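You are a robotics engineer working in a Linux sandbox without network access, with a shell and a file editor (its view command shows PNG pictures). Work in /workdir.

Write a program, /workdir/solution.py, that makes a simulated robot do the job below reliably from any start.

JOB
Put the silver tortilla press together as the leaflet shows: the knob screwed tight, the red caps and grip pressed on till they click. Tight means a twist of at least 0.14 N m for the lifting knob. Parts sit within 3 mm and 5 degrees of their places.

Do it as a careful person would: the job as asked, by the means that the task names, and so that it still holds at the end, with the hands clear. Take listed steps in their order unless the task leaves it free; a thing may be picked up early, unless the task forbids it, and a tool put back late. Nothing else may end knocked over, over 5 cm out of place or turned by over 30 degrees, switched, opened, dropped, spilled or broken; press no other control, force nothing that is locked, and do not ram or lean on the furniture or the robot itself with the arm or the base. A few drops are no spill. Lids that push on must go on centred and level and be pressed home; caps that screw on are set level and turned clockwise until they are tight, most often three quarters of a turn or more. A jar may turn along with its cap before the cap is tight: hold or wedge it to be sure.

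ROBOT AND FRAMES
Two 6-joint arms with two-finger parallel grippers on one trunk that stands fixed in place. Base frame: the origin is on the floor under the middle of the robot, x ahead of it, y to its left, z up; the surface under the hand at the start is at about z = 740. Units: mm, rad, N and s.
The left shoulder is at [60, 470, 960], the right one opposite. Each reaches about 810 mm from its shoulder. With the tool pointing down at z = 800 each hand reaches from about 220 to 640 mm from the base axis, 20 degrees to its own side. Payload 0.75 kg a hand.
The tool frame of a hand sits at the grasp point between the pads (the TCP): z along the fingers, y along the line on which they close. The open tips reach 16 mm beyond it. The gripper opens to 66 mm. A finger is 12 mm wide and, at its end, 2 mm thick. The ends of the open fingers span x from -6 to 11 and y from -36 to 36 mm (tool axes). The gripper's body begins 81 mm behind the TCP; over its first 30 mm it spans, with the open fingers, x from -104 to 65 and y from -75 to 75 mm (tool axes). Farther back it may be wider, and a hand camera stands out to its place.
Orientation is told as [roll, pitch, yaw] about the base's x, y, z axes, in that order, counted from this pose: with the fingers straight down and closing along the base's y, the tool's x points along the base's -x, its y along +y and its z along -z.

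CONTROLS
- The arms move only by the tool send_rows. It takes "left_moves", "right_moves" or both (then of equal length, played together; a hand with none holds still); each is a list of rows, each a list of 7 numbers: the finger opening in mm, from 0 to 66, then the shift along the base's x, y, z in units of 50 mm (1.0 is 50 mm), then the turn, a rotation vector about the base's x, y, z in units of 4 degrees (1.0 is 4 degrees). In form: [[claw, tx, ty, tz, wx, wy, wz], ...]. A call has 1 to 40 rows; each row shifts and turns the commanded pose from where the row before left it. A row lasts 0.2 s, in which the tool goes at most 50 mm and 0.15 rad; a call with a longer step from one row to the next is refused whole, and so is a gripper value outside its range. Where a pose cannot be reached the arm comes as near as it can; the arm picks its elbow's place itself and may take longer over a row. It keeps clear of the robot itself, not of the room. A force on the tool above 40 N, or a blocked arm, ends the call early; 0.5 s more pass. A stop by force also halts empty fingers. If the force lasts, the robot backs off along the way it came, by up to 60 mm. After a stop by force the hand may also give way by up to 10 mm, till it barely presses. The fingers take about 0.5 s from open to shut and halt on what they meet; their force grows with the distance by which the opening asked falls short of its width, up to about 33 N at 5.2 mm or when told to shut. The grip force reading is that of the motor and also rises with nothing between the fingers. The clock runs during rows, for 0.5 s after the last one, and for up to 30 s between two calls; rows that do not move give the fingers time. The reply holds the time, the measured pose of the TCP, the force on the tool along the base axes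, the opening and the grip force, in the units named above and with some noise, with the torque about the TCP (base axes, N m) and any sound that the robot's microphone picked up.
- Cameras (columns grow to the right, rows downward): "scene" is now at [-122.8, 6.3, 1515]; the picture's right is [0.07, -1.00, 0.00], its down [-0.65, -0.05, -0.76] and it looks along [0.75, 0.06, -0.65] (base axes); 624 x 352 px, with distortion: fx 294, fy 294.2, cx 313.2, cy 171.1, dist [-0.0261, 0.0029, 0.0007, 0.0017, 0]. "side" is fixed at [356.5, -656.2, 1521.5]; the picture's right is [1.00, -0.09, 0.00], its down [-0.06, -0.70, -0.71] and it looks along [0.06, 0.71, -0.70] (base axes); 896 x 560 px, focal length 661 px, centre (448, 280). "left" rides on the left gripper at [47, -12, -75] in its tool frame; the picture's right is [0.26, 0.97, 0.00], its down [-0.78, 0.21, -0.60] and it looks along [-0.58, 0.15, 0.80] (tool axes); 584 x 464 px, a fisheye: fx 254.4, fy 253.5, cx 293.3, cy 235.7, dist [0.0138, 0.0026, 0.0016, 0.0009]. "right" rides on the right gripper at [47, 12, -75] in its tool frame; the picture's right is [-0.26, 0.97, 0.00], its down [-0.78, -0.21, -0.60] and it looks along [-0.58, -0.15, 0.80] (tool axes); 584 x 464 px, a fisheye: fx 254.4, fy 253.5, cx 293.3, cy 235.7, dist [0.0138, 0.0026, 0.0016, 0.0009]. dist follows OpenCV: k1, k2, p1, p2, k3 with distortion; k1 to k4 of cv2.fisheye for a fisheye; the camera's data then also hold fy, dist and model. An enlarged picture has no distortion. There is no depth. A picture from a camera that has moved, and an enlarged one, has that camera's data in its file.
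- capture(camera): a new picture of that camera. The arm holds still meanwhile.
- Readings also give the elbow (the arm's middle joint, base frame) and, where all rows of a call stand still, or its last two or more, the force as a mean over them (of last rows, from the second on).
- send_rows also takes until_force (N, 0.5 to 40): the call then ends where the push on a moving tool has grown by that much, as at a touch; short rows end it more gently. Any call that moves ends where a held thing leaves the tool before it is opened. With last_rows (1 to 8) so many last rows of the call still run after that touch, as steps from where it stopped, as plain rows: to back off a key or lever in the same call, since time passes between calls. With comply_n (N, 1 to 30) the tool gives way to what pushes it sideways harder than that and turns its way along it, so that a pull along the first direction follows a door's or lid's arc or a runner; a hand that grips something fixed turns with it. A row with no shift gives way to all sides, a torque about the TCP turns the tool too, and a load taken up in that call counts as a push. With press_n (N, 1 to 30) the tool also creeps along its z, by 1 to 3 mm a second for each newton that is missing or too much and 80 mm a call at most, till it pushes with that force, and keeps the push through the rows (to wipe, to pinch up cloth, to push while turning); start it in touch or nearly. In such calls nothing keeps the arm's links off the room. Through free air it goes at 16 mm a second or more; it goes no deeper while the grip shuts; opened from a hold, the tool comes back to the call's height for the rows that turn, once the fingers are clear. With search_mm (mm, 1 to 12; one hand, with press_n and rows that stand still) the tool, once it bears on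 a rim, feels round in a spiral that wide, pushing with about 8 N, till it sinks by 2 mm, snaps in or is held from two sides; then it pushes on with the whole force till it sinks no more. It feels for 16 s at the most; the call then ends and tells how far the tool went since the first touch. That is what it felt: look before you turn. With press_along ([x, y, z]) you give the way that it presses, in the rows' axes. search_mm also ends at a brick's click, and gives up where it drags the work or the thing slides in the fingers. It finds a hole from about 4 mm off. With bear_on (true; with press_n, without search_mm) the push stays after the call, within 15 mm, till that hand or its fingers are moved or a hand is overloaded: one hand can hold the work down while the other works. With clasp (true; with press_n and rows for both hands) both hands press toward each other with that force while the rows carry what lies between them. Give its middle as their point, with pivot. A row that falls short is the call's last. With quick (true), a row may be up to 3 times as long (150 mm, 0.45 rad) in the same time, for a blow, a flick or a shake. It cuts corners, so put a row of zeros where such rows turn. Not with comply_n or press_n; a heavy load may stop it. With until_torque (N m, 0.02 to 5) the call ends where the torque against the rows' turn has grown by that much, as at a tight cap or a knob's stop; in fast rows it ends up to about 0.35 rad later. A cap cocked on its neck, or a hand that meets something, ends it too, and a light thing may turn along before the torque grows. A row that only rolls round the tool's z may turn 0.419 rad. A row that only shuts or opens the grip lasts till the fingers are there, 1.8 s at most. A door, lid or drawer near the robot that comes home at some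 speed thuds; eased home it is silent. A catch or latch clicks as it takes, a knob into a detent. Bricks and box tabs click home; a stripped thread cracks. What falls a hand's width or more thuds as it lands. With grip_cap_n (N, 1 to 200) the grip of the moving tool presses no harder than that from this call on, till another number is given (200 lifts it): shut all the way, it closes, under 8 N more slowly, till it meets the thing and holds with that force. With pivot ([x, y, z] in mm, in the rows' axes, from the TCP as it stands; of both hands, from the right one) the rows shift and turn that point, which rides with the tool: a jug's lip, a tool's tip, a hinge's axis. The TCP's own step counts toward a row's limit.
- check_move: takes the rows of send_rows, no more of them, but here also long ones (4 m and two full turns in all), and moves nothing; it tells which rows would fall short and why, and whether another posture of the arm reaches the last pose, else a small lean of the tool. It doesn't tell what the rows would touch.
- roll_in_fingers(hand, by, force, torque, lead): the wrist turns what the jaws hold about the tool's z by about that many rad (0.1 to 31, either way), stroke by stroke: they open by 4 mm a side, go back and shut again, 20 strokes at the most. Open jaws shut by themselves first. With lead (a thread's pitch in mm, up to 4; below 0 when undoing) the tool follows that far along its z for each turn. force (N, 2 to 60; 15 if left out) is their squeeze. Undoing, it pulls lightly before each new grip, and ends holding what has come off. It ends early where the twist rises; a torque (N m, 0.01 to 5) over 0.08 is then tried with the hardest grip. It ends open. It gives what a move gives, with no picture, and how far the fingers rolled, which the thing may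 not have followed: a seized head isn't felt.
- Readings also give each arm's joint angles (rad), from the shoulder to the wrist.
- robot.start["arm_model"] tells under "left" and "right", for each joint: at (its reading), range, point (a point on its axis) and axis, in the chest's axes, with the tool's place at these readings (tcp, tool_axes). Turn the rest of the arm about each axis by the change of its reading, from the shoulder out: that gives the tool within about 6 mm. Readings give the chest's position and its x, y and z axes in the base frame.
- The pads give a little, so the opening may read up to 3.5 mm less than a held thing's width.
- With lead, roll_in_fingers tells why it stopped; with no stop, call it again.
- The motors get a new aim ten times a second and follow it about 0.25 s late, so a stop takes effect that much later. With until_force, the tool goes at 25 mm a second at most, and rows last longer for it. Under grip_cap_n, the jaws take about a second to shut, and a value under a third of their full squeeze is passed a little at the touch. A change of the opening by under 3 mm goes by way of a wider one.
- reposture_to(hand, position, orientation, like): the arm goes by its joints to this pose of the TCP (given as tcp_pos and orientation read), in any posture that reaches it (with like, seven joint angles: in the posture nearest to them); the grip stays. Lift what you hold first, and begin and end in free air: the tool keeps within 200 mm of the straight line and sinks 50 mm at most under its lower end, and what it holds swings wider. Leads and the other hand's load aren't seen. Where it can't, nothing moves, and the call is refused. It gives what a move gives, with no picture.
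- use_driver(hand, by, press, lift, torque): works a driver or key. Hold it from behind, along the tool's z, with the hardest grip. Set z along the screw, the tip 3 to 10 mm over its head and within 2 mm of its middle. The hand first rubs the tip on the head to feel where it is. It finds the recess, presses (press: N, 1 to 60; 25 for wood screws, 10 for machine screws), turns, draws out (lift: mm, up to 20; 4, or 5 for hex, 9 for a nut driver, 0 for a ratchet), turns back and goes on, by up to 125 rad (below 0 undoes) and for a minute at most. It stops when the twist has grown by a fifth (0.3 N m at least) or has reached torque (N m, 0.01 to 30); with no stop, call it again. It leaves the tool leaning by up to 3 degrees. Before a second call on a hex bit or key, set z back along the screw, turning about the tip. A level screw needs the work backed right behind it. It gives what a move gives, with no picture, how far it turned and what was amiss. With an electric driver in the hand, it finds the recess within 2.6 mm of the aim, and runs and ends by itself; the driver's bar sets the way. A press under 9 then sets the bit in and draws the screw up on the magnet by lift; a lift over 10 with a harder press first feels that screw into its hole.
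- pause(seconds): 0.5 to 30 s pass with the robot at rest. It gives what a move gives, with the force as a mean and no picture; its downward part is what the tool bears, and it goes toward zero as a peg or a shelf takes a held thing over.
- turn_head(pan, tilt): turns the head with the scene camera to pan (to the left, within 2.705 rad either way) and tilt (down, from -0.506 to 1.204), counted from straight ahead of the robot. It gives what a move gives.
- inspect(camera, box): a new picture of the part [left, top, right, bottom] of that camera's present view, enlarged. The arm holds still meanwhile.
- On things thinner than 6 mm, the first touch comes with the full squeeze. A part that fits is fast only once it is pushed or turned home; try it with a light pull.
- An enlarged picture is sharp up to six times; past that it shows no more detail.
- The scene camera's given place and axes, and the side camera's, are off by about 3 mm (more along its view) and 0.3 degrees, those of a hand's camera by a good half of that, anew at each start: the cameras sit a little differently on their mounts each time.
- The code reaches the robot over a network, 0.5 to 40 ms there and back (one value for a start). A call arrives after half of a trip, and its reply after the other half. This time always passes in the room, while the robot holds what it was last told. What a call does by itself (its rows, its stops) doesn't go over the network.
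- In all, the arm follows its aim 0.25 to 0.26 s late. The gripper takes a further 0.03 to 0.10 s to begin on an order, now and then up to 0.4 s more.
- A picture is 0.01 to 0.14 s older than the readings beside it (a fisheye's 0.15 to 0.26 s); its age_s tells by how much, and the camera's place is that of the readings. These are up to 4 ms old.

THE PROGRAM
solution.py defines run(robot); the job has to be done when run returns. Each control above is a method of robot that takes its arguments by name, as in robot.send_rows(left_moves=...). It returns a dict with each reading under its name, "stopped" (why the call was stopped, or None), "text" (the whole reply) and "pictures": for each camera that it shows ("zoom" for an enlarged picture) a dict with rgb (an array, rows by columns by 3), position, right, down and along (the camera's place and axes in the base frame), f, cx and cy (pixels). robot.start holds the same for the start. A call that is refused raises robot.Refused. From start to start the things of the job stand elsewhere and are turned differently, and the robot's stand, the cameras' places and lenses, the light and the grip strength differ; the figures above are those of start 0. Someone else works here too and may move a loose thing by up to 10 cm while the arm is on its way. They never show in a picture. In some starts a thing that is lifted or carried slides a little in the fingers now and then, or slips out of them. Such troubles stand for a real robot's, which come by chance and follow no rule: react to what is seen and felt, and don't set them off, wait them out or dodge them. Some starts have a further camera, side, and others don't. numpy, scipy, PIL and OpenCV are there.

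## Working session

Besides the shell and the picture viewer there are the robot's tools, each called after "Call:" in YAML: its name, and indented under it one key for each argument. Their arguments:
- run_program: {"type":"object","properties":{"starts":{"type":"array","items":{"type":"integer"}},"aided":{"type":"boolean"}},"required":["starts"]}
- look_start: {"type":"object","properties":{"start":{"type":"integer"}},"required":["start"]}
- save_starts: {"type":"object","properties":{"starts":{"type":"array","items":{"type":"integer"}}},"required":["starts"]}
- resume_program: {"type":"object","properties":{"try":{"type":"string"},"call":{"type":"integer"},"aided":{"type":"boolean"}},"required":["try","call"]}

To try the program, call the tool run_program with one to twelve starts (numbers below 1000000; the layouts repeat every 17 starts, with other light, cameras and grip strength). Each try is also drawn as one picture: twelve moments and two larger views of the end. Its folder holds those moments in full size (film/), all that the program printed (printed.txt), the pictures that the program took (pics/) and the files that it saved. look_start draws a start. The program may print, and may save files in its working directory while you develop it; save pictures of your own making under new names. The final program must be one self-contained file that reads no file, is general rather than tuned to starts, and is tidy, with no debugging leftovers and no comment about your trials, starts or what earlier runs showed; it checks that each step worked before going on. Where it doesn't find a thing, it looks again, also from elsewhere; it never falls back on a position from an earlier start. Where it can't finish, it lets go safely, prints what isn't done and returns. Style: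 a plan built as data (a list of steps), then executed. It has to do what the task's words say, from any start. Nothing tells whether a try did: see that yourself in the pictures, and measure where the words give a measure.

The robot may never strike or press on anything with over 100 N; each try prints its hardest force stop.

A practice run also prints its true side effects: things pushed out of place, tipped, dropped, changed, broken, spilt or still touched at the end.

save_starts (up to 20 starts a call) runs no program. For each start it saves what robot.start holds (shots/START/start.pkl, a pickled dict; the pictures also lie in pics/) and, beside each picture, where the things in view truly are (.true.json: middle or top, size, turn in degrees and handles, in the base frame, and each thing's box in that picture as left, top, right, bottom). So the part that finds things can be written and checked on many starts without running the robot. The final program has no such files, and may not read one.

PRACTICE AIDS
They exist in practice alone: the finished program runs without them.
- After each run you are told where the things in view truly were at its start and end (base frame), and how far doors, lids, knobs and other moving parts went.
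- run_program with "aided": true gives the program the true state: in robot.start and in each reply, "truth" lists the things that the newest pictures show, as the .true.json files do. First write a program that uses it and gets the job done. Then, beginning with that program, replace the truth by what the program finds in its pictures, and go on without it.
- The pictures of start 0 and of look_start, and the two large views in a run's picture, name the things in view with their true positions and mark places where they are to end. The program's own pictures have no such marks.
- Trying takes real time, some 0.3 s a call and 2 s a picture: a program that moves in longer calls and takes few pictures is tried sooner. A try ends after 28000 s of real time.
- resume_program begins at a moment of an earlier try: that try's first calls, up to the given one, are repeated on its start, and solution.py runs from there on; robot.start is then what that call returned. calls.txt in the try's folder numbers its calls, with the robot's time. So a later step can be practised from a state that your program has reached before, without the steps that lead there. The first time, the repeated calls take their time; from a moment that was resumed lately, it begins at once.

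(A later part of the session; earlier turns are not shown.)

```bash
cd /workdir; cat src/k_geom.py src/k_cam.py src/k_solid.py src/k_fit.py
```

```text
import cv2
import numpy as np
from scipy.spatial import ConvexHull
from scipy.spatial.distance import cdist
from scipy.spatial.transform import Rotation

X, Y, Z = np.eye(3)
DOWN = np.diag([-1.0, 1.0, -1.0])


def vec(*a):
    return np.array(a, float)


def unit(v):
    v = np.asarray(v, float)
    return v / (np.linalg.norm(v, axis=-1, keepdims=True) + 1e-12)


def norm(v):
    return float(np.linalg.norm(v))


def rot(w):
    x, y, z = w
    a = (x * x + y * y + z * z) ** 0.5
    if a < 1e-12:
        return np.eye(3)
    k = np.array([[0, -z, y], [z, 0, -x], [-y, x, 0]]) / a
    return np.eye(3) + np.sin(a) * k + (1 - np.cos(a)) * k @ k


def rotvec(R):
    return Rotation.from_matrix(R).as_rotvec()


def pose(R=None, p=(0, 0, 0)):
    T = np.eye(4)
    if R is not None:
        T[:3, :3] = R
    T[:3, 3] = p
    return T


def inv(T):
    return pose(T[:3, :3].T, -T[:3, :3].T @ T[:3, 3])


def apply(T, p):
    return np.asarray(p, float) @ T[:3, :3].T + T[:3, 3]


def shifted(T, d):
    return pose(T[:3, :3], T[:3, 3] + d)


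def tool_frame(z, y):
    z = unit(z)
    y = unit(y - (y @ z) * z)
    return np.column_stack([np.cross(y, z), y, z])


def wrap(a):
    return (a + np.pi) % (2 * np.pi) - np.pi
class View:
    """A picture with its camera: projects points of the base frame and casts rays."""

    def __init__(self, pic):
        self.rgb = pic['rgb']
        self.height, self.width = self.rgb.shape[:2]
        u, _, vt = np.linalg.svd(np.column_stack([pic['right'], pic['down'], pic['along']]))
        self.T = pose(u @ vt, pic['position'])
        self.f = vec(pic['f'], pic.get('fy', pic['f']))
        self.c = vec(pic['cx'], pic['cy']) - 0.5
        self.model = pic.get('model') if pic.get('dist') is not None else None
        self.dist = np.array(pic['dist'], float) if self.model else None
        self.levels = {}

    def level(self, n, tone='any'):
        """The picture halved n times, as colours with the dark tones spread or as the strength of one tone."""
        if (n, tone) not in self.levels:
            if n:
                image = cv2.pyrDown(self.level(n - 1, tone))
            elif tone == 'red':
                c = self.level(0)
                image = 1.5 * np.clip(c[..., 0] - np.maximum(c[..., 1], c[..., 2]), 0, 90)
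            elif tone == 'dark':
                image = -1.5 * self.level(0).max(-1)
            else:
                image = 16 * np.sqrt(cv2.GaussianBlur(self.rgb.astype(np.float32), (0, 0), 0.8) + 8)
            self.levels[n, tone] = image
        return self.levels[n, tone]

    def edge_maps(self, n, tone):
        """For sixteen directions of an edge's normal, how much each pixel of a level looks like such an edge."""
        if ('edges', n, tone) not in self.levels:
            image = self.level(n, tone)
            gx, gy = (np.atleast_3d(cv2.Sobel(image, -1, k, 1 - k) / 8) for k in (1, 0))
            slopes = [np.cos(a) * gx + np.sin(a) * gy for a in np.arange(16, dtype=np.float32) * np.float32(np.pi / 8)]
            sizes = [np.linalg.norm(g, axis=-1) for g in slopes[:8]]
            maps = []
            for k, slope in enumerate(slopes):
                clean = np.maximum(sizes[k % 8] - 1.2 * sizes[(k + 4) % 8], 0) ** 2
                clean *= tone == 'any' or slope[..., 0] < 0
                edge = clean / (clean + (25.0 if tone == 'any' else 100.0))
                maps.append(cv2.GaussianBlur(edge, (0, 0), 0.8) - 0.8 * cv2.GaussianBlur(edge, (0, 0), 5))
            self.levels['edges', n, tone] = np.array(maps)
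        return self.levels['edges', n, tone]

    def pixels(self, q):
        """Pixels of points given in the camera's frame."""
        if self.model == 'fisheye':
            r = np.hypot(q[..., 0], q[..., 1]) + 1e-9
            t = np.arctan2(r, q[..., 2])
            k, t2 = self.dist, t * t
            xy = q[..., :2] * (t * (1 + t2 * (k[0] + t2 * (k[1] + t2 * (k[2] + t2 * k[3])))) / r)[..., None]
        else:
            xy = q[..., :2] / np.maximum(q[..., 2:], 1e-3)
            if self.model:
                k1, k2, p1, p2, k3 = self.dist
                x, y = xy[..., 0], xy[..., 1]
                r2 = np.minimum(x * x + y * y, 4.0)
                g = 1 + r2 * (k1 + r2 * (k2 + r2 * k3))
                xy = np.stack([x * g + 2 * p1 * x * y + p2 * (r2 + 2 * x * x),
                               y * g + p1 * (r2 + 2 * y * y) + 2 * p2 * x * y], -1)
        return xy * self.f + self.c

    def project(self, p):
        return self.pixels(apply(inv(self.T), p))

    def rays(self, uv):
        xy = (np.asarray(uv, float) - self.c) / self.f
        if self.model == 'fisheye':
            td = np.linalg.norm(xy, axis=-1, keepdims=True) + 1e-9
            k, t = self.dist, td
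            for _ in range(6):
                t2 = t * t
                t = td / (1 + t2 * (k[0] + t2 * (k[1] + t2 * (k[2] + t2 * k[3]))))
            q = np.concatenate([xy / td * np.sin(t), np.cos(t)], -1)
        else:
            q = np.concatenate([xy, np.ones(xy.shape[:-1] + (1,))], -1)
            for _ in range(6 if self.model else 0):
                q[..., :2] += xy - (self.pixels(q) - self.c) / self.f
        return unit(q) @ self.T[:3, :3].T

    def on_level(self, uv, z):
        d = self.rays(uv)
        return self.T[:3, 3] + d * ((z - self.T[2, 3]) / d[..., 2])[..., None]

    def inside(self, uv, margin=0):
        lit = self.model != 'fisheye' or np.linalg.norm(uv - self.c, axis=-1) < self.width / 2 - 6 - margin
        return lit & (uv >= margin).all(-1) & (uv <= vec(self.width, self.height) - 1 - margin).all(-1)

    def sample(self, image, uv):
        uv = uv.astype(np.float32)
        return cv2.remap(image, uv[..., 0], uv[..., 1], cv2.INTER_LINEAR, borderMode=cv2.BORDER_REPLICATE)
def across(a):
    u = unit(np.cross(a, X if abs(a[0]) < 0.8 else Y))
    return u, np.cross(a, u)


class Solid:
    """A part as a union of convex hulls and turned pieces, with the edges that a camera sees of it."""

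    def __init__(self, step, tone='any'):
        self.step, self.tone = step, tone
        self.hulls, self.rods, self.cones, self.rows = [], [], [], []

    def _edge(self, p, t, n1, n2, fillet, inner):
        """inner: weight of the edge where it is not on the outline."""
        tail = np.tile([fillet, inner], (len(p), 1))
        self.rows.append(np.hstack([p] + [np.broadcast_to(a, p.shape) for a in (t, n1, n2)] + [tail]))

    def hull(self, points, fillet=0.0, inner=1.0):
        h = ConvexHull(points)
        eq = h.equations
        self.hulls.append(eq[np.sort(np.unique(eq.round(3) + 0.0, axis=0, return_index=True)[1])])
        seen = {}
        for i, around in enumerate(h.neighbors):
            for j in around:
                if eq[i, :3] @ eq[j, :3] < 0.995:
                    pair = sorted((eq[i, :3], eq[j, :3]), key=lambda n: n @ (1.0, 0.37, 0.11))
                    seen[tuple(sorted(set(h.simplices[i]) & set(h.simplices[j])))] = pair
        for (a, b), (n1, n2) in sorted(seen.items()):
            a, b = h.points[a], h.points[b]
            n = int(norm(b - a) / self.step + 0.63)
            if n:
                self._edge(a + np.outer((np.arange(n) + 0.5) / n, b - a), unit(b - a), n1, n2, fillet, inner)
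        return self

    def box(self, xs, ys, zs, fillet=0.0, inner=1.0, T=np.eye(4)):
        return self.hull(apply(T, [(x, y, z) for x in xs for y in ys for z in zs]), fillet, inner)

    def prism(self, xs, outline, fillet=0.0, inner=1.0, T=np.eye(4)):
        return self.hull(apply(T, [(x, y, z) for x in xs for y, z in outline]), fillet, inner)

    def _circle(self, axis, r):
        u, v = across(axis)
        n = max(14, int(2 * np.pi * r / self.step + 0.37))
        a = (np.arange(n)[:, None] + 0.31) * 2 * np.pi / n
        return np.cos(a) * u + np.sin(a) * v, np.cos(a) * v - np.sin(a) * u

    def turned(self, origin, axis, profile):
        """profile: (height, radius, fillet, inner) of each corner, in rising height."""
        origin = np.array(origin, float)
        line = [(profile[0][0], 0.0)] + [c[:2] for c in profile] + [(profile[-1][0], 0.0)]
        normals = [unit([a[1] - b[1], b[0] - a[0]]) for a, b in zip(line, line[1:])]
        for i, (h, r, fillet, inner) in enumerate(profile):
            out, along = self._circle(axis, r)
            n1, n2 = (n[0] * axis + n[1] * out for n in normals[i:i + 2])
            self._edge(origin + h * axis + r * out, along, n1, n2, fillet, inner)
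        for a, b in zip(profile, profile[1:]):
            if b[0] > a[0]:
                self.rods.append([*origin, *axis, a[0], b[0], min(a[1], b[1]) - 0.25 * max(a[2], b[2])])
                self.cones.append((origin, axis, a, b))
        return self

    def rod(self, origin, axis, heights, r, fillet=0.0, inner=1.0):
        return self.turned(origin, axis, [(h, r, fillet, inner) for h in heights])

    def ring(self, centre, normal, r, inner=1.0):
        """A circle drawn on a face, such as the mouth of a hole."""
        out, along = self._circle(normal, r)
        self._edge(centre + r * out, along, normal, normal, 0.0, inner)
        return self

    def done(self):
        """Packs the pieces and drops the edges that are buried or lie flush in the union."""
        most = max([len(h) for h in self.hulls] + [1])
        self.planes = np.array([np.vstack([h] + [h[:1]] * (most - len(h))) for h in self.hulls]).reshape(-1, most, 4)
        self.rods = np.array(self.rods).reshape(-1, 9)
        self.every = rows = np.vstack(self.rows)
        p, t, n1, n2 = (rows[:, i:i + 3] for i in (0, 3, 6, 9))
        mark = (n1 * n2).sum(1) > 0.9999
        probes = [p + 0.4 * n + 1.2 * np.cross(n, t) * np.sign((np.cross(n, t) * m).sum(1))[:, None]
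                  for n, m in ((n1, n2), (n2, n1))]
        flush = np.any([self.depth(q - 0.8 * n) > 0 for q, n in zip(probes, (n1, n2))], 0)
        buried = self.depth(p + 0.5 * unit(n1 + n2)) > 0
        self.keep = ~buried & (mark | ~flush)
        self.edges = rows[self.keep]
        self.low, self.high = p.min(0), p.max(0)
        self.centre = (self.low + self.high) / 2
        self.radius = np.linalg.norm(p - self.centre, axis=1).max()
        return self

    def _radial(self, p):
        d = p[:, None] - self.rods[:, :3]
        h = (d * self.rods[:, 3:6]).sum(-1)
        return h, d - h[..., None] * self.rods[:, 3:6]

    def depth(self, p):
        """How deep the points lie in the part; outside, minus about their distance from it."""
        inside = [-(np.einsum('hkc,nc->nhk', self.planes[..., :3], p) + self.planes[..., 3]).max(-1)]
        h, out = self._radial(p)
        inside.append(np.minimum(np.minimum(h - self.rods[:, 6], self.rods[:, 7] - h),
                                 self.rods[:, 8] - np.linalg.norm(out, axis=-1)))
        return np.hstack(inside).max(1)

    def hides(self, p, eye, shrink=0.45):
        """Whether the part lies between each point and the eye."""
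        hidden = np.zeros(len(p), bool)
        if len(self.planes):
            flat = self.planes.reshape(-1, 4)
            a = (p @ flat[:, :3].T + flat[:, 3] + shrink).reshape(len(p), *self.planes.shape[:2])
            b = self.planes[..., :3] @ eye + self.planes[..., 3] + shrink
            t = a / (a - b + 1e-9)
            enter = np.where(a > 0, np.where(b > 0, 2.0, t), 0.0).max(-1)
            leave = np.where((a <= 0) & (b > 0), t, 1.0).min(-1)
            hidden |= (enter < leave).any(1)
        if len(self.rods):
            h, out = self._radial(p)
            h1, out1 = self._radial(eye[None])
            d = out1 - out
            a, b = (d * d).sum(-1) + 1e-9, (d * out).sum(-1)
            root = b * b - a * ((out * out).sum(-1) - (self.rods[:, 8] - shrink) ** 2)
            span = np.sqrt(np.maximum(root, 0))
            t0, t1 = ((self.rods[:, k] + s - h) / (h1 - h + 1e-9) for k, s in ((6, shrink), (7, -shrink)))
            enter = np.maximum(np.maximum((-b - span) / a, np.minimum(t0, t1)), 0)
            leave = np.minimum(np.minimum((-b + span) / a, np.maximum(t0, t1)), 1)
            hidden |= (enter < leave).any(1)
        return hidden

    def outline(self, eye):
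        """Edge points as seen from the eye, with tangents, weights and, on the outline, outward normals."""
        e = self.edges
        p, t, n1, n2, fillet = e[:, :3], e[:, 3:6], e[:, 6:9], e[:, 9:12], e[:, 12:13]
        look = unit(eye - p)
        f1, f2 = (n1 * look).sum(1), (n2 * look).sum(1)
        rim = (f1 * f2 < 0)[:, None]
        side = unit(np.cross(t, look))
        side *= np.sign((side * (n1 + n2)).sum(1))[:, None]
        core = p - fillet * (n1 + n2) / (1.0 + (n1 * n2).sum(1))[:, None]
        found = [np.hstack([core + fillet * np.where(rim, side, unit(n1 + n2)), t, side * rim,
                            np.where(rim, 1.0, e[:, 13:]) * (np.maximum(f1, f2) > 0.08)[:, None]])]
        for origin, axis, a, b in self.cones:
            n = int((b[0] - a[0] - a[2] - b[2]) / self.step + 0.63)
            if n < 1:
                continue
            d = eye - origin
            flat = d - (d @ axis) * axis
            slope = (b[1] - a[1]) / (b[0] - a[0])
            c = (a[1] + slope * (d @ axis - a[0])) / (norm(flat) + 1e-9)
            h = a[0] + a[2] + (np.arange(n)[:, None] + 0.5) / n * (b[0] - a[0] - a[2] - b[2])
            u = unit(flat)
            w = vec(axis[1] * u[2] - axis[2] * u[1], axis[2] * u[0] - axis[0] * u[2], axis[0] * u[1] - axis[1] * u[0])
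            for sign in (1, -1):
                out = c * u + sign * np.sqrt(max(1 - c * c, 0)) * w
                row = np.empty((n, 10))
                row[:, :3] = origin + h * axis + (a[1] + slope * (h - a[0])) * out
                row[:, 3:] = [*unit(axis + slope * out), *unit(out - slope * axis), abs(c) < 0.97]
                found.append(row)
        return np.vstack(found)
class Frame:
    """A pose in its parent's frame, which a fit may change within a spread (mm and rad, its own axes)."""

    def __init__(self, T, spread=None, parent=None, solid=None):
        self.T, self.start, self.parent, self.solid = T.copy(), T.copy(), parent, solid
        self.spread = None if spread is None else np.repeat(spread, 6 // len(spread)).astype(float)
        self.score = self.count = 0.0

    @property
    def world(self):
        return self.T if self.parent is None else self.parent.world @ self.T

    def loose(self):
        above = [] if self.parent is None else self.parent.loose()
        return above + ([] if self.spread is None else [self])

    def moved(self):
        d = inv(self.start) @ self.T
        return np.r_[d[:3, 3], rotvec(d[:3, :3])]


def visible_edges(view, camera, body, blockers):
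    """The body's edge points that the view shows: (points, tangents, outward normals, weights) in the camera."""
    eye = camera.world[:3, 3]
    T = body.world
    e = body.solid.outline(apply(inv(T), eye))
    M = inv(camera.world) @ T
    q = apply(M, e[:, :3])
    e = e[(e[:, 9] > 0) & (q[:, 2] > 8) & view.inside(view.pixels(q), 4)]
    if body.solid.tone != 'any':
        e = e[np.abs(e[:, 6:9]).sum(1) + (e[:, 9] > 0.99) > 0]
    for other in [body] + [b for b in blockers if b is not body]:
        back = inv(other.world)
        if len(e):
            e = e[~other.solid.hides(apply(back @ T, e[:, :3]), apply(back, eye))]
    return apply(M, e[:, :3]), e[:, 3:6] @ M[:3, :3].T, e[:, 6:9] @ M[:3, :3].T, e[:, 9]


class Match:
    """Picture edges found across the edges of one body in one view."""

    def __init__(self, view, camera, body, blockers, reach):
        self.view, self.camera, self.body = view, camera, body
        q, t, out, self.weight = visible_edges(view, camera, body, blockers)
        self.local = apply(inv(body.world) @ camera.world, q)
        if not len(q):
            return
        self.uv = view.pixels(q)
        along = unit(view.pixels(q + 0.2 * t) - self.uv)
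        self.normal = along[:, ::-1] * (1, -1)
        facing = np.sign(((view.pixels(q + 0.2 * out) - self.uv) * self.normal).sum(1))
        self.scale = view.f[0] / np.median(np.linalg.norm(q, axis=1))
        step = max(0.6, reach * self.scale / 9)
        level = int(np.clip(np.log2(step) + 0.3, 0, 3))
        s = np.arange(-24, 25) * step
        image = view.level(level, body.solid.tone)
        centre = self.uv[:, None] + s[:, None] * self.normal[:, None]
        gap = max(1.5, step) * along[:, None]
        lanes = [view.sample(image, (centre + k * gap) / 2 ** level).reshape(len(q), len(s), -1) for k in (-1, 0, 1)]
        mean = sum(lanes) / 3
        slope = (mean[:, 2:] - mean[:, :-2]) / (2 * step / 2 ** level)
        g = np.linalg.norm(slope, axis=-1)
        crossing = np.linalg.norm(lanes[2] - lanes[0], axis=-1)[:, 1:-1] / (2 * max(1.5, step) / 2 ** level)
        clean = np.maximum(g - 1.2 * crossing, 0)
        if body.solid.tone != 'any':
            clean *= slope[..., 0] * facing[:, None] <= 0
        lo, mid, hi = g[:, :-2], g[:, 1:-1], g[:, 2:]
        peak = (mid > lo) & (mid >= hi)
        clean = clean[:, 1:-1] ** 2
        self.strength = peak * clean / (clean + 16.0)
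        self.offset = s[2:-2] + step * np.clip(0.5 * (lo - hi) / np.minimum(lo - 2 * mid + hi, -1e-6), -0.5, 0.5)
        best = np.argsort(-self.strength, axis=1)[:, :10]
        self.strength, self.offset = (np.take_along_axis(a, best, 1) for a in (self.strength, self.offset))

    def pull(self, reach):
        """For each point, the pixels to its likely edge and the trust in them."""
        q = apply(inv(self.camera.world) @ self.body.world, self.local)
        uv = self.view.pixels(q)
        gap = self.offset - ((uv - self.uv) * self.normal).sum(1)[:, None]
        sigma = max(reach * self.scale, 0.9)
        a = self.strength * np.exp(-0.5 * (gap / sigma) ** 2)
        total = a.sum(1) + 1e-9
        slope = np.stack([((self.view.pixels(q + 0.05 * e) - uv) * self.normal).sum(1) / 0.05 for e in (X, Y, Z)], 1)
        return (a * gap).sum(1) / total, self.weight * total / (total + 0.25), slope, sigma, a.max(1)

    def rows(self, slope, frames):
        p = apply(self.body.world, self.local)
        slope = slope @ self.camera.world[:3, :3].T
        J = np.zeros((len(p), 6 * len(frames)))
        for sign, chain in ((1, self.body.loose()), (-1, self.camera.loose())):
            for f in chain:
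                T, i = f.world, 6 * frames.index(f)
                s = slope @ T[:3, :3]
                J[:, i:i + 6] += sign * np.hstack([s, np.cross(apply(inv(T), p), s)])
        return J


def adjust(matches, frames, reach):
    prior = np.concatenate([np.maximum(f.spread, 1e-5) for f in frames] + [[]]) ** -2.0
    for _ in range(4 if frames else 0):
        H = np.diag(prior)
        g = -prior * np.concatenate([f.moved() for f in frames])
        for m in matches:
            gap, trust, slope, sigma, _ = m.pull(reach)
            J = m.rows(slope, frames)
            w = trust / (2.0 * sigma) ** 2
            H += (J.T * w) @ J
            g += (J.T * w) @ gap
        for f, d in zip(frames, 1.3 * np.linalg.solve(H, g).reshape(-1, 6)):
            f.T = f.T @ pose(rot(d[3:]), d[:3])


def loose_frames(shots, bodies):
    return list(dict.fromkeys(f for x in list(bodies) + [c for _, c in shots] for f in x.loose()))


def fit(shots, bodies, blockers=(), reach=6.0, finest=0.25):
    """Moves the loose frames till the bodies' edges lie on those of the (view, camera) shots; scores each body."""
    blockers = list(bodies) + list(blockers)
    while True:
        matches = [m for m in (Match(v, c, b, blockers, reach) for v, c in shots for b in bodies) if len(m.local)]
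        adjust(matches, loose_frames(shots, bodies), reach)
        if reach <= finest:
            break
        reach = max(reach * 0.55, finest)
    for m in matches:
        m.count, m.hits = m.weight.sum(), m.weight @ m.pull(1.3 * reach)[4]
    for b in bodies:
        b.count = sum(m.count for m in matches if m.body is b)
        b.score = sum(m.hits for m in matches if m.body is b) / (b.count + 3)
    return matches


def sweep_scores(view, camera, body, blockers, shifts, level):
    """How well the body's edges lie on the picture's for each of its shifts in the room."""
    q, t, out, weight = (a[::len(a) // 160 + 1] for a in visible_edges(view, camera, body, blockers))
    if len(q) < 8:
        return np.zeros(len(shifts))
    uv = view.pixels(q)
    normal = (view.pixels(q + 0.2 * t) - uv)[:, ::-1] * (1, -1)
    normal *= np.where(((view.pixels(q + 0.2 * out) - uv) * normal).sum(1) < 0, -1, 1)[:, None]
    way = np.rint(np.arctan2(normal[:, 1], normal[:, 0]) * 8 / np.pi).astype(int) % 16
    maps = view.edge_maps(level, body.solid.tone)
    uv = np.rint(view.pixels(q + (shifts @ camera.world[:3, :3])[:, None]) / 2 ** level).astype(int)
    u, v = np.clip(uv[..., 0], 0, maps.shape[2] - 1), np.clip(uv[..., 1], 0, maps.shape[1] - 1)
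    return maps[way, v, u] @ weight / (weight.sum() + 3)


def grid(u, v, span, step):
    a = np.arange(-int(span / step + 0.5), int(span / step + 0.5) + 1) * step
    return (a[:, None, None] * u + a[None, :, None] * v).reshape(-1, 3)


def seek(view, camera, body, blockers, span, turns):
    """Looks for the body within span mm of its pose and turned by one of the rotation vectors; gives the best match."""
    T, eye = body.world, Frame(camera.world)
    middle = apply(T, body.solid.centre)
    sight = middle - eye.T[:3, 3]
    scale = view.f[0] / max(norm(sight), 40)
    level = int(np.clip(np.log2(min(span / 10, body.solid.radius / 7) * scale) + 0.3, 0, 2))
    step = 1.4 * 2 ** level / scale
    deep = min(span / 2, 0.07 * norm(sight))
    shifts = np.vstack([grid(*across(unit(sight)), span, step) + k * deep * unit(sight) for k in (-1, 0, 1)])
    blockers, found = [b for b in blockers if b is not body], []
    for w in turns:
        trial = Frame(pose(rot(w) @ T[:3, :3], middle + rot(w) @ (T[:3, 3] - middle)), solid=body.solid)
        scores = sweep_scores(view, eye, trial, blockers, shifts, level) - 0.02 * (shifts ** 2).sum(1) / span ** 2
        for _ in range(2):
            i = scores.argmax()
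            found.append((scores[i], shifted(trial.T, shifts[i])))
            scores[np.linalg.norm(np.cross(shifts - shifts[i], unit(sight)), axis=1) < 3 * step] = -1
    best = None
    for _, T in sorted(found, key=lambda x: -x[0])[:3]:
        centre = Frame(pose(None, apply(T, body.solid.centre)), (8.0, 0.06))
        for m in fit([(view, eye)], [Frame(inv(centre.T) @ T, parent=centre, solid=body.solid)], blockers, 1.5 * step, 0.4):
            if best is None or m.body.score > best.body.score:
                best = m
    return best


def track(shots, bodies, blockers, span, turns):
    """Like fit, from a poorer guess: each body is first sought in each picture by itself."""
    matches = []
    for view, camera in shots:
        for body in bodies:
            m = seek(view, camera, body, list(bodies) + list(blockers), span, turns(body))
            if m is not None and m.body.score > 0.4 and m.count > 15:
                m.body, m.camera = body, camera
                matches.append(m)
    for reach in (span, span / 2, span / 4, 3.0, 1.5):
        adjust(matches, loose_frames(shots, bodies), reach)
    return fit(shots, bodies, blockers, 2.0)
```

```bash
cd /workdir; cat src/k_kin.py src/k_arm.py src/k_parts.py src/k_room.py
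```

```text
UPPER_ARM, FOREARM, HAND, ELBOW_BEND = 305.94, 300.0, 199.7, 0.1974
LIMITS = np.array([[-3.05, 3.05], [-1.81, 1.22], [0.2, 3.10], [-3.05, 3.05], [-1.83, 2.19], [-3.05, 3.05]])


class Chain:
    """Kinematics of one arm; q holds waist, shoulder, elbow, forearm roll, wrist pitch and wrist roll."""

    def __init__(self, side):
        self.sign = 1 if side == 'right' else -1
        self.shoulder = vec(60, -470 * self.sign, 960)

    def links(self, q):
        """Elbow, wrist, forearm axes and tool pose."""
        waist = rot(Z * self.sign * q[0])
        elbow = self.shoulder + waist @ rot(Y * (q[1] + ELBOW_BEND)) @ Z * UPPER_ARM
        fore = waist @ rot(Y * (q[1] + q[2]))
        wrist = elbow + fore[:, 2] * FOREARM
        R = fore @ rot(Z * self.sign * q[3]) @ rot(Y * q[4]) @ rot(Z * self.sign * q[5])
        return elbow, wrist, fore, pose(R, wrist + R[:, 2] * HAND)

    def forward(self, q):
        return self.links(q)[3]

    def jacobian(self, q):
        elbow, wrist, fore, T = self.links(q)
        bend = fore @ rot(Z * self.sign * q[3]) @ Y
        axes = np.array([Z * self.sign, fore[:, 1], fore[:, 1], fore[:, 2] * self.sign, bend, T[:3, 2] * self.sign])
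        points = np.array([self.shoulder, self.shoulder, elbow, wrist, wrist, wrist])
        return np.vstack([np.cross(axes, T[:3, 3] - points).T, axes.T])

    def stretch(self, T):
        return norm(T[:3, 3] - HAND * T[:3, 2] - self.shoulder)

    def solve(self, T, margin=0.0):
        """The postures that reach the pose, the joints that far within their limits."""
        w = T[:3, 3] - HAND * T[:3, 2] - self.shoulder
        d = norm(w)
        if not 120 < d < UPPER_ARM + FOREARM - 0.5:
            return []
        heading = np.arctan2(w[1], w[0])
        upper = np.arccos(w[2] / d) - np.arccos((UPPER_ARM ** 2 + d * d - FOREARM ** 2) / (2 * UPPER_ARM * d))
        fore = upper + np.arccos((d * d - UPPER_ARM ** 2 - FOREARM ** 2) / (2 * UPPER_ARM * FOREARM))
        M = (rot(Z * heading) @ rot(Y * fore)).T @ T[:3, :3]
        found = []
        for s in (1, -1):
            q = vec(self.sign * heading, upper - ELBOW_BEND, fore - upper + ELBOW_BEND,
                    self.sign * np.arctan2(s * M[1, 2], s * M[0, 2]), s * np.arccos(np.clip(M[2, 2], -1, 1)),
                    self.sign * np.arctan2(s * M[2, 1], -s * M[2, 0]))
            if (q > LIMITS[:, 0] + margin).all() and (q < LIMITS[:, 1] - margin).all():
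                found.append(q)
        return found

    def near(self, T, q, margin=0.0):
        """The posture for the pose that lies next to q, or None."""
        found = [p for p in self.solve(T, margin) if np.abs(p - q)[3:].max() < 1.5]
        return min(found, key=lambda p: norm(p - q)) if found else None
STIFFNESS = vec(150, 140, 200, 45, 100, 11) * 1e3
BAND = vec(2.5, 18.5, 5.5, 1.5, 2, 1) * 1e-3


class Arm:
    """One arm: keeps the commanded pose, and leads each joint by its friction and by the force that it is to exert."""

    def __init__(self, robot, side, reply):
        self.robot, self.side, self.chain = robot, side, Chain(side)
        self.claw, self.trim = 66.0, np.zeros(6)
        self.read(reply)
        self.rest()

    def rest(self):
        """After a stop the robot aims at where the arm is."""
        self.aim, self.heading, self.lead, self.exert = self.q.copy(), np.zeros(6), np.zeros(6), np.zeros(3)

    def read(self, reply):
        s = self.side
        self.reply = reply
        self.T = pose(Rotation.from_euler('xyz', reply[s + '_orientation']).as_matrix() @ DOWN, reply[s + '_tcp_pos'])
        self.q = np.delete(reply[s + '_joint angles'], 2)
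        self.force = np.array(reply[s + '_contact_force'])
        self.torque = np.array(reply[s + '_wrist_torque'])
        self.width = reply[s + '_gripper_width']

    def rows(self, aims):
        """The rows that take the command through the aims."""
        rows, T = [], self.chain.forward(self.aim + self.lead)
        for q in aims:
            self.aim, self.lead = q, self.exert @ self.chain.jacobian(q)[:3] / STIFFNESS
            N = self.chain.forward(q + self.lead)
            d, w = N[:3, 3] - T[:3, 3], rotvec(N[:3, :3] @ T[:3, :3].T)
            rolls = norm(d) < 0.01 and norm(np.cross(w, N[:3, 2])) < 1e-5
            n = int(max(1, np.ceil(norm(d) / 49), np.ceil(norm(w) / (0.41 if rolls else 0.147))))
            rows += [[float(self.claw), *(d / n / 50).tolist(), *(np.degrees(w) / n / 4).tolist()]] * n
            T = N
        return rows

    def send(self, rows, **options):
        reply = self.robot.send_rows(**{self.side + '_moves': rows}, **options)
        self.read(reply)
        log('send', self.side, len(rows), options, reply)
        return reply

    def follow(self, path, still=0, touching=False, **options):
        """Plays a path of postures, one a row; tells whether it ran to its end."""
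        turned_at, heading, aims = self.q.copy(), self.heading.copy(), []
        q, aim = self.q, self.aim
        for p in path:
            moves = np.abs(p - q) > 0.9e-3
            turned_at = np.where(moves & (np.sign(p - q) != heading), q, turned_at)
            heading = np.where(moves, np.sign(p - q), heading)
            aim = np.where(moves, p + BAND * heading + self.trim, aim)
            q = np.where(moves, p, q)
            aims.append(aim)
        if not self.play(aims + aims[-1:] * still, **options):
            return False
        if not touching:
            moved = (self.q - turned_at) * heading > 2.2e-3
            lag = aim - self.trim - self.q
            self.trim = np.clip(self.trim + lag - np.where(moved, BAND * heading, np.clip(lag, -BAND, BAND)), -0.06, 0.06)
            heading = np.where(moved | (heading == self.heading), heading, 0)
        log('follow', self.side, path[-1], self.q, self.trim)
        self.heading = heading
        return True

    def play(self, aims, **options):
        rows = self.rows(aims)
        for i in range(0, len(rows), 40):
            reply = self.send(rows[i:i + 40], **options)
            if reply['stopped'] or 'out of reach' in reply['text']:
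                log('short', reply['text'])
                if not reply['stopped']:
                    self.resync()
                self.rest()
                return False
        return True

    def resync(self):
        """Sets the commanded pose to the measured one."""
        s, now = self.side, self.reply
        self.read(self.robot.reposture_to(hand=s, position=now[s + '_tcp_pos'], orientation=now[s + '_orientation'],
                                          like=now[s + '_joint angles']))

    def line(self, T, step=30.0, turn=0.12, start=None):
        """Postures along the straight way to a pose, or None where the arm cannot follow it."""
        q = self.q if start is None else start
        A = self.chain.forward(q)
        d, w = T[:3, 3] - A[:3, 3], rotvec(T[:3, :3] @ A[:3, :3].T)
        n, path = int(max(1, np.ceil(norm(d) / step), np.ceil(norm(w) / turn))), []
        for k in range(1, n + 1):
            q = self.chain.near(pose(rot(w * k / n) @ A[:3, :3], A[:3, 3] + d * k / n), q)
            if q is None:
                return None
            path.append(q)
        return path

    def sweep(self, postures, step=42.0, turn=0.135):
        """Postures along the way by the joints through the given ones, eased at both ends."""
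        knots = [self.q] + list(postures)
        fine = np.vstack([self.q] + [np.linspace(a, b, 13)[1:] for a, b in zip(knots, knots[1:])])
        poses = [self.chain.forward(q) for q in fine]
        cost = [max(norm(b[:3, 3] - a[:3, 3]) / step, norm(rotvec(b[:3, :3] @ a[:3, :3].T)) / turn,
                    np.abs(p - q).max() / 0.25, 1e-6) for a, b, p, q in zip(poses, poses[1:], fine, fine[1:])]
        s = np.r_[0, np.cumsum(cost)]
        speed = np.r_[0.45, np.ones(max(0, int(np.ceil(s[-1] - 0.9)))), 0.45]
        at = np.cumsum(speed) / speed.sum() * s[-1]
        return list(np.column_stack([np.interp(at, s, fine[:, j]) for j in range(6)]))

    def settle(self, q, within=1.0, point=(0, 0, 0), tries=4):
        """Corrects the posture till a point of the tool is read within so many mm of its place.

        Small errors are made up without the shoulder, which has the most friction."""
        for _ in range(tries):
            J = self.chain.jacobian(q)
            J = np.vstack([J[:3] + np.cross(J[3:].T, self.T[:3, :3] @ point).T, 45 * J[3:]])
            e = J @ (q - self.q)
            if norm(e) < 1.2 * within:
                break
            step = q - self.q
            if abs(step[1]) < 0.008:
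                J[:, 1] = 0
                step = np.linalg.solve(J.T @ J + 150 * np.eye(6), J.T @ e)
            self.follow([self.q + 0.85 * step], still=1)

    def roll(self, angle, step, **options):
        """Turns the last joint alone, clockwise as seen along the tool, to the angle."""
        goal = np.r_[self.aim[:5], self.chain.sign * angle]
        return self.play(np.linspace(self.aim, goal, int(norm(goal - self.aim) / step) + 2)[1:], **options)

    def grip(self, claw, wait=1, **options):
        self.claw = claw
        return self.send([[float(claw), 0, 0, 0, 0, 0, 0]] * wait, **options)
TABLE, BOARD_TOP = 740.0, 752.0
FORK, HINGE_Z, PIVOT_Z, DISC_Z = 110.0, 44.0, 80.0, 26.0
STUD = vec(-47.1, -35.1, 11.2)


def turn(degrees):
    return pose(rot(Z * np.radians(degrees)))


def base_solid():
    """Origin under the middle of the disc; the low fork lies along +y, the tall one along -y."""
    s = Solid(3.0).rod((0, 0, 0), Z, (16.5, DISC_Z), 86, 0.3)
    for end, height, gap in ((1, HINGE_Z, 16.3), (-1, PIVOT_Z, 8.3)):
        ear = (end * (FORK - 13), end * (FORK + 13))
        s.box((-24.2, 24.2), (end * 70, end * (FORK - 11)), (12, 24), 1.1, 0.3)
        s.box((-24.2, 24.2), ear, (12, height - 11), 1.1, 0.5)
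        for k in (-1, 1):
            s.box((k * gap, k * 24.2), ear, (height - 14, height), 1.1, 0.5)
            s.rod((0, end * FORK, height), X, sorted((k * gap, k * 24.2)), 13, 1.1, 0.6)
            s.ring(vec(k * 24.2, end * FORK, height), k * X, 5.8).ring(vec(k * gap, end * FORK, height), -k * X, 5.8)
            lug = [(80.6, 25), (80.6, 27.7), (83.6, 30.7), (85.6, 30.7), (85.6, 25)]
            s.prism((-12, 12), lug, 0.3, 0.4, turn(90 - 90 * end + 50 * k))
            s.turned((k * 56, end * 56, 0), Z, [(0, 9, 0.3, 1), (3, 9, 0, 1), (16.5, 8, 0, 0)])
    return s.done()


def lower_solid():
    """Origin under the middle of the disc; the tabs stand on the x axis."""
    s = Solid(3.0).rod((0, 0, 0), Z, (0, 5), 80, 0.4, 0.6)
    for k in (-1, 1):
        s.box((k * 70, k * 103.1), (-14, 14), (0, 5), 0.5, 0.4)
        s.box((k * 91, k * 103.1), (-14, 14), (4, 27.7), 2.4, 0.4)
    return s.done()


def upper_solid():
    """Origin under the middle of the disc; the rib runs along y to the knuckle."""
    s = Solid(3.0).turned((0, 0, 0), Z, [(0, 80, 0.8, 0.5), (6.6, 80, 2.3, 0.4)])
    s.prism((-5.8, 5.8), [(-74.1, 5.6), (-74.1, 30), (-65.5, 40), (35, 40), (71.7, 14), (71.7, 5.6)], 1, 0.6)
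    s.box((-16.1, 16.1), (71, 105.4), (4.7, 15.2), 1.2, 0.5).rod((0, 110.4, 11.7), X, (-16, 16), 10.9, 0.5, 0.7)
    for k in (-1, 1):
        s.ring(vec(k * 16, 110.4, 11.7), k * X, 5.8)
    s.rod(STUD * (1, 1, 0), Z, (5.6, STUD[2]), 11, 0.2, 1)
    return s.turned(STUD, Z, [(-1, 3, 0, 0), (10.9, 3, 0, 0.5), (11.9, 2, 0, 0.5)]).done()


def lever_solid():
    """Origin in the eye, whose hole runs along x; the bar runs along y to the tang."""
    s = Solid(2.5).rod((0, 0, 0), X, (-8, 8), 10.9, 0.5, 0.7).box((-6.9, 6.9), (7, 164.5), (-6.9, 6.9), 1.0, 0.5)
    for k in (-1, 1):
        s.ring(vec(k * 8, 0, 0), k * X, 5.8)
    return s.turned((0, 0, 0), Y, [(163.5, 5.5, 0, 0), (198.5, 5.5, 0, 0.5), (200, 4, 0, 0.5)]).done()


def pin_solid():
    """This and the other round parts have their origin at the end that goes on first, and z towards the other end."""
    s = Solid(1.6).turned((0, 0, 0), Z, [(0, 2.8, 0, 0.3), (1.5, 4, 0, 0.3), (61, 4, 0, 0)])
    return s.rod((0, 0, 0), Z, (60, 80), 10.9, 0.6, 0.2).done()


def cap_solid():
    return Solid(1.6, 'red').turned((0, 0, 0), Z, [(0, 10.9, 0.8, 0), (18, 10.9, 1.75, 0)]).done()


def grip_solid():
    return Solid(2.0, 'red').turned((0, 0, 0), Z, [(0, 11.75, 0.8, 0), (78, 12.25, 6, 0)]).done()


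def knob_solid():
    s = Solid(1.6, 'dark').rod((0, 0, 0), Z, (0, 16), 9, 0.5, 0)
    return s.turned((0, 0, 0), Z, [(15, 14.8, 1, 0), (27, 14.8, 2.7, 0)]).done()


def finger_solid(k):
    """The space that one finger of the shut hand hides, in the tool's frame."""
    corners = ((-6.5, 19, 4), (8, 19, 4), (-31, -50, 21), (27, -45, 21))
    s = Solid(20.0).hull([(x, k * ((17 - z) * 0.085 + y), z) for x, z, thick in corners for y in (-1.2, thick)])
    return s.box((-36, 30), (k * 4, k * 32), (-75, -48)).done()


def palm_solid():
    s = Solid(50.0).box((-26, 34), (-77, 77), (-104, -79)).box((-112, -20), (-25, 25), (-148, -97))
    return s.rod((0, 0, 0), Z, (-235, -100), 38).done()


def block(xs, ys, zs):
    return Solid(300.0).box(xs, ys, zs).done()
def balls(xs, ys, zs, r):
    """Spheres (x, y, z, r) that fill a box."""
    def spread(a, b):
        return np.linspace(a + r, b - r, int(np.ceil((b - a - 2 * r) / (1.4 * r) + 0.9))) if b - a > 2 * r else [(a + b) / 2]
    return [(x, y, z, r) for x in spread(*xs) for y in spread(*ys) for z in spread(*zs)]


def finger_balls():
    found = []
    for z, r in ((15.5, 1.5), (11, 2), (5, 2.7), (-2, 3.6), (-11, 4.8), (-22, 6.2), (-35, 7.8), (-50, 10), (-66, 12)):
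        s = min((17 - z) / 67, 1)
        found += balls((-4.5 - 24.5 * s, 6 + 22 * s), (r + 5.7 * s,) * 2, (z, z), r)
    return np.array(found)


FINGER = finger_balls()
PALM = np.array(balls((-24, 34), (-77, 77), (-102, -76), 13) + balls((-110, -65), (-23, 23), (-146, -99), 12)
                + [(0, 0, z, 34) for z in (-130, -165, -200)] + [(-48, 0, -122, 18)])


class Thing(Frame):
    """A part of the job or a piece of the room, at its pose in the room, in a hand or on another part."""

    def __init__(self, name, solid, T=np.eye(4), parent=None):
        super().__init__(T, parent=parent, solid=solid)
        self.name = name

    def attach(self, parent, T=None):
        self.T = T if T is not None else self.world if parent is None else inv(parent.world) @ self.world
        self.parent = parent

    def rides_on(self, frame):
        return self.parent is frame or (isinstance(self.parent, Thing) and self.parent.rides_on(frame))


def gap_to(spheres, obstacles, enough=60.0):
    """The least distance between the spheres and the (inverse pose, solid) obstacles."""
    gap = enough
    for back, solid in obstacles:
        p = apply(back, spheres[:, :3])
        near = np.maximum(solid.low - p, p - solid.high).max(1) < gap + spheres[:, 3]
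        if near.any():
            gap = min(gap, (-solid.depth(p[near]) - spheres[near, 3]).min())
    return gap


def gap_between(a, b):
    return (cdist(a[:, :3], b[:, :3]) - a[:, 3:] - b[:, 3]).min()


class Room:
    """Everything that the hands must keep clear of."""

    def __init__(self):
        self.fixed = [Thing('table', block((0, 1200), (-1500, 1500), (600, TABLE))),
                      Thing('platform', block((-400, 186), (-900, 900), (600, 840)))]
        self.parts = []

    def set_board(self, T):
        """T: the middle of the board at floor level, y along its length. The rest of the bench is laid out by it."""
        self.board = Thing('board', block((-165, 165), (-390, 390), (TABLE - 20, BOARD_TOP)), T)
        leaflet = Solid(300.0).prism((-200, 200), [(-185, TABLE), (-375, TABLE), (-375, 1030), (-350, 1030)], T=turn(90))
        sockets = Solid(300.0)
        for x in (-125, -65):
            sockets.rod((x, -350, 0), Z, (BOARD_TOP, 798), 10)
        self.fixed[2:] = [self.board] + [Thing(name, solid, np.eye(4), self.board) for name, solid in (
            ('leaflet', leaflet.done()), ('sockets', sockets.done()), ('wall', block((-800, 600), (585, 900), (0, 2000))),
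            ('back wall', block((380, 900), (-2000, 900), (0, 2000))), ('jars', block((-155, -65), (-620, -460), (TABLE, 815))),
            ('boxes', block((-400, 200), (-1200, -615), (TABLE, 900))))]

    def obstacles(self, *without):
        """All but the given things and what rides on them."""
        return [(inv(t.world), t.solid) for t in self.fixed + self.parts
                if not any(t is w or t.rides_on(w) for w in without)]

    def floor(self, p):
        """The height of the board or the table under a point."""
        x, y, _ = apply(inv(self.board.world), p)
        return BOARD_TOP if abs(x) < 165 and abs(y) < 390 else TABLE
```

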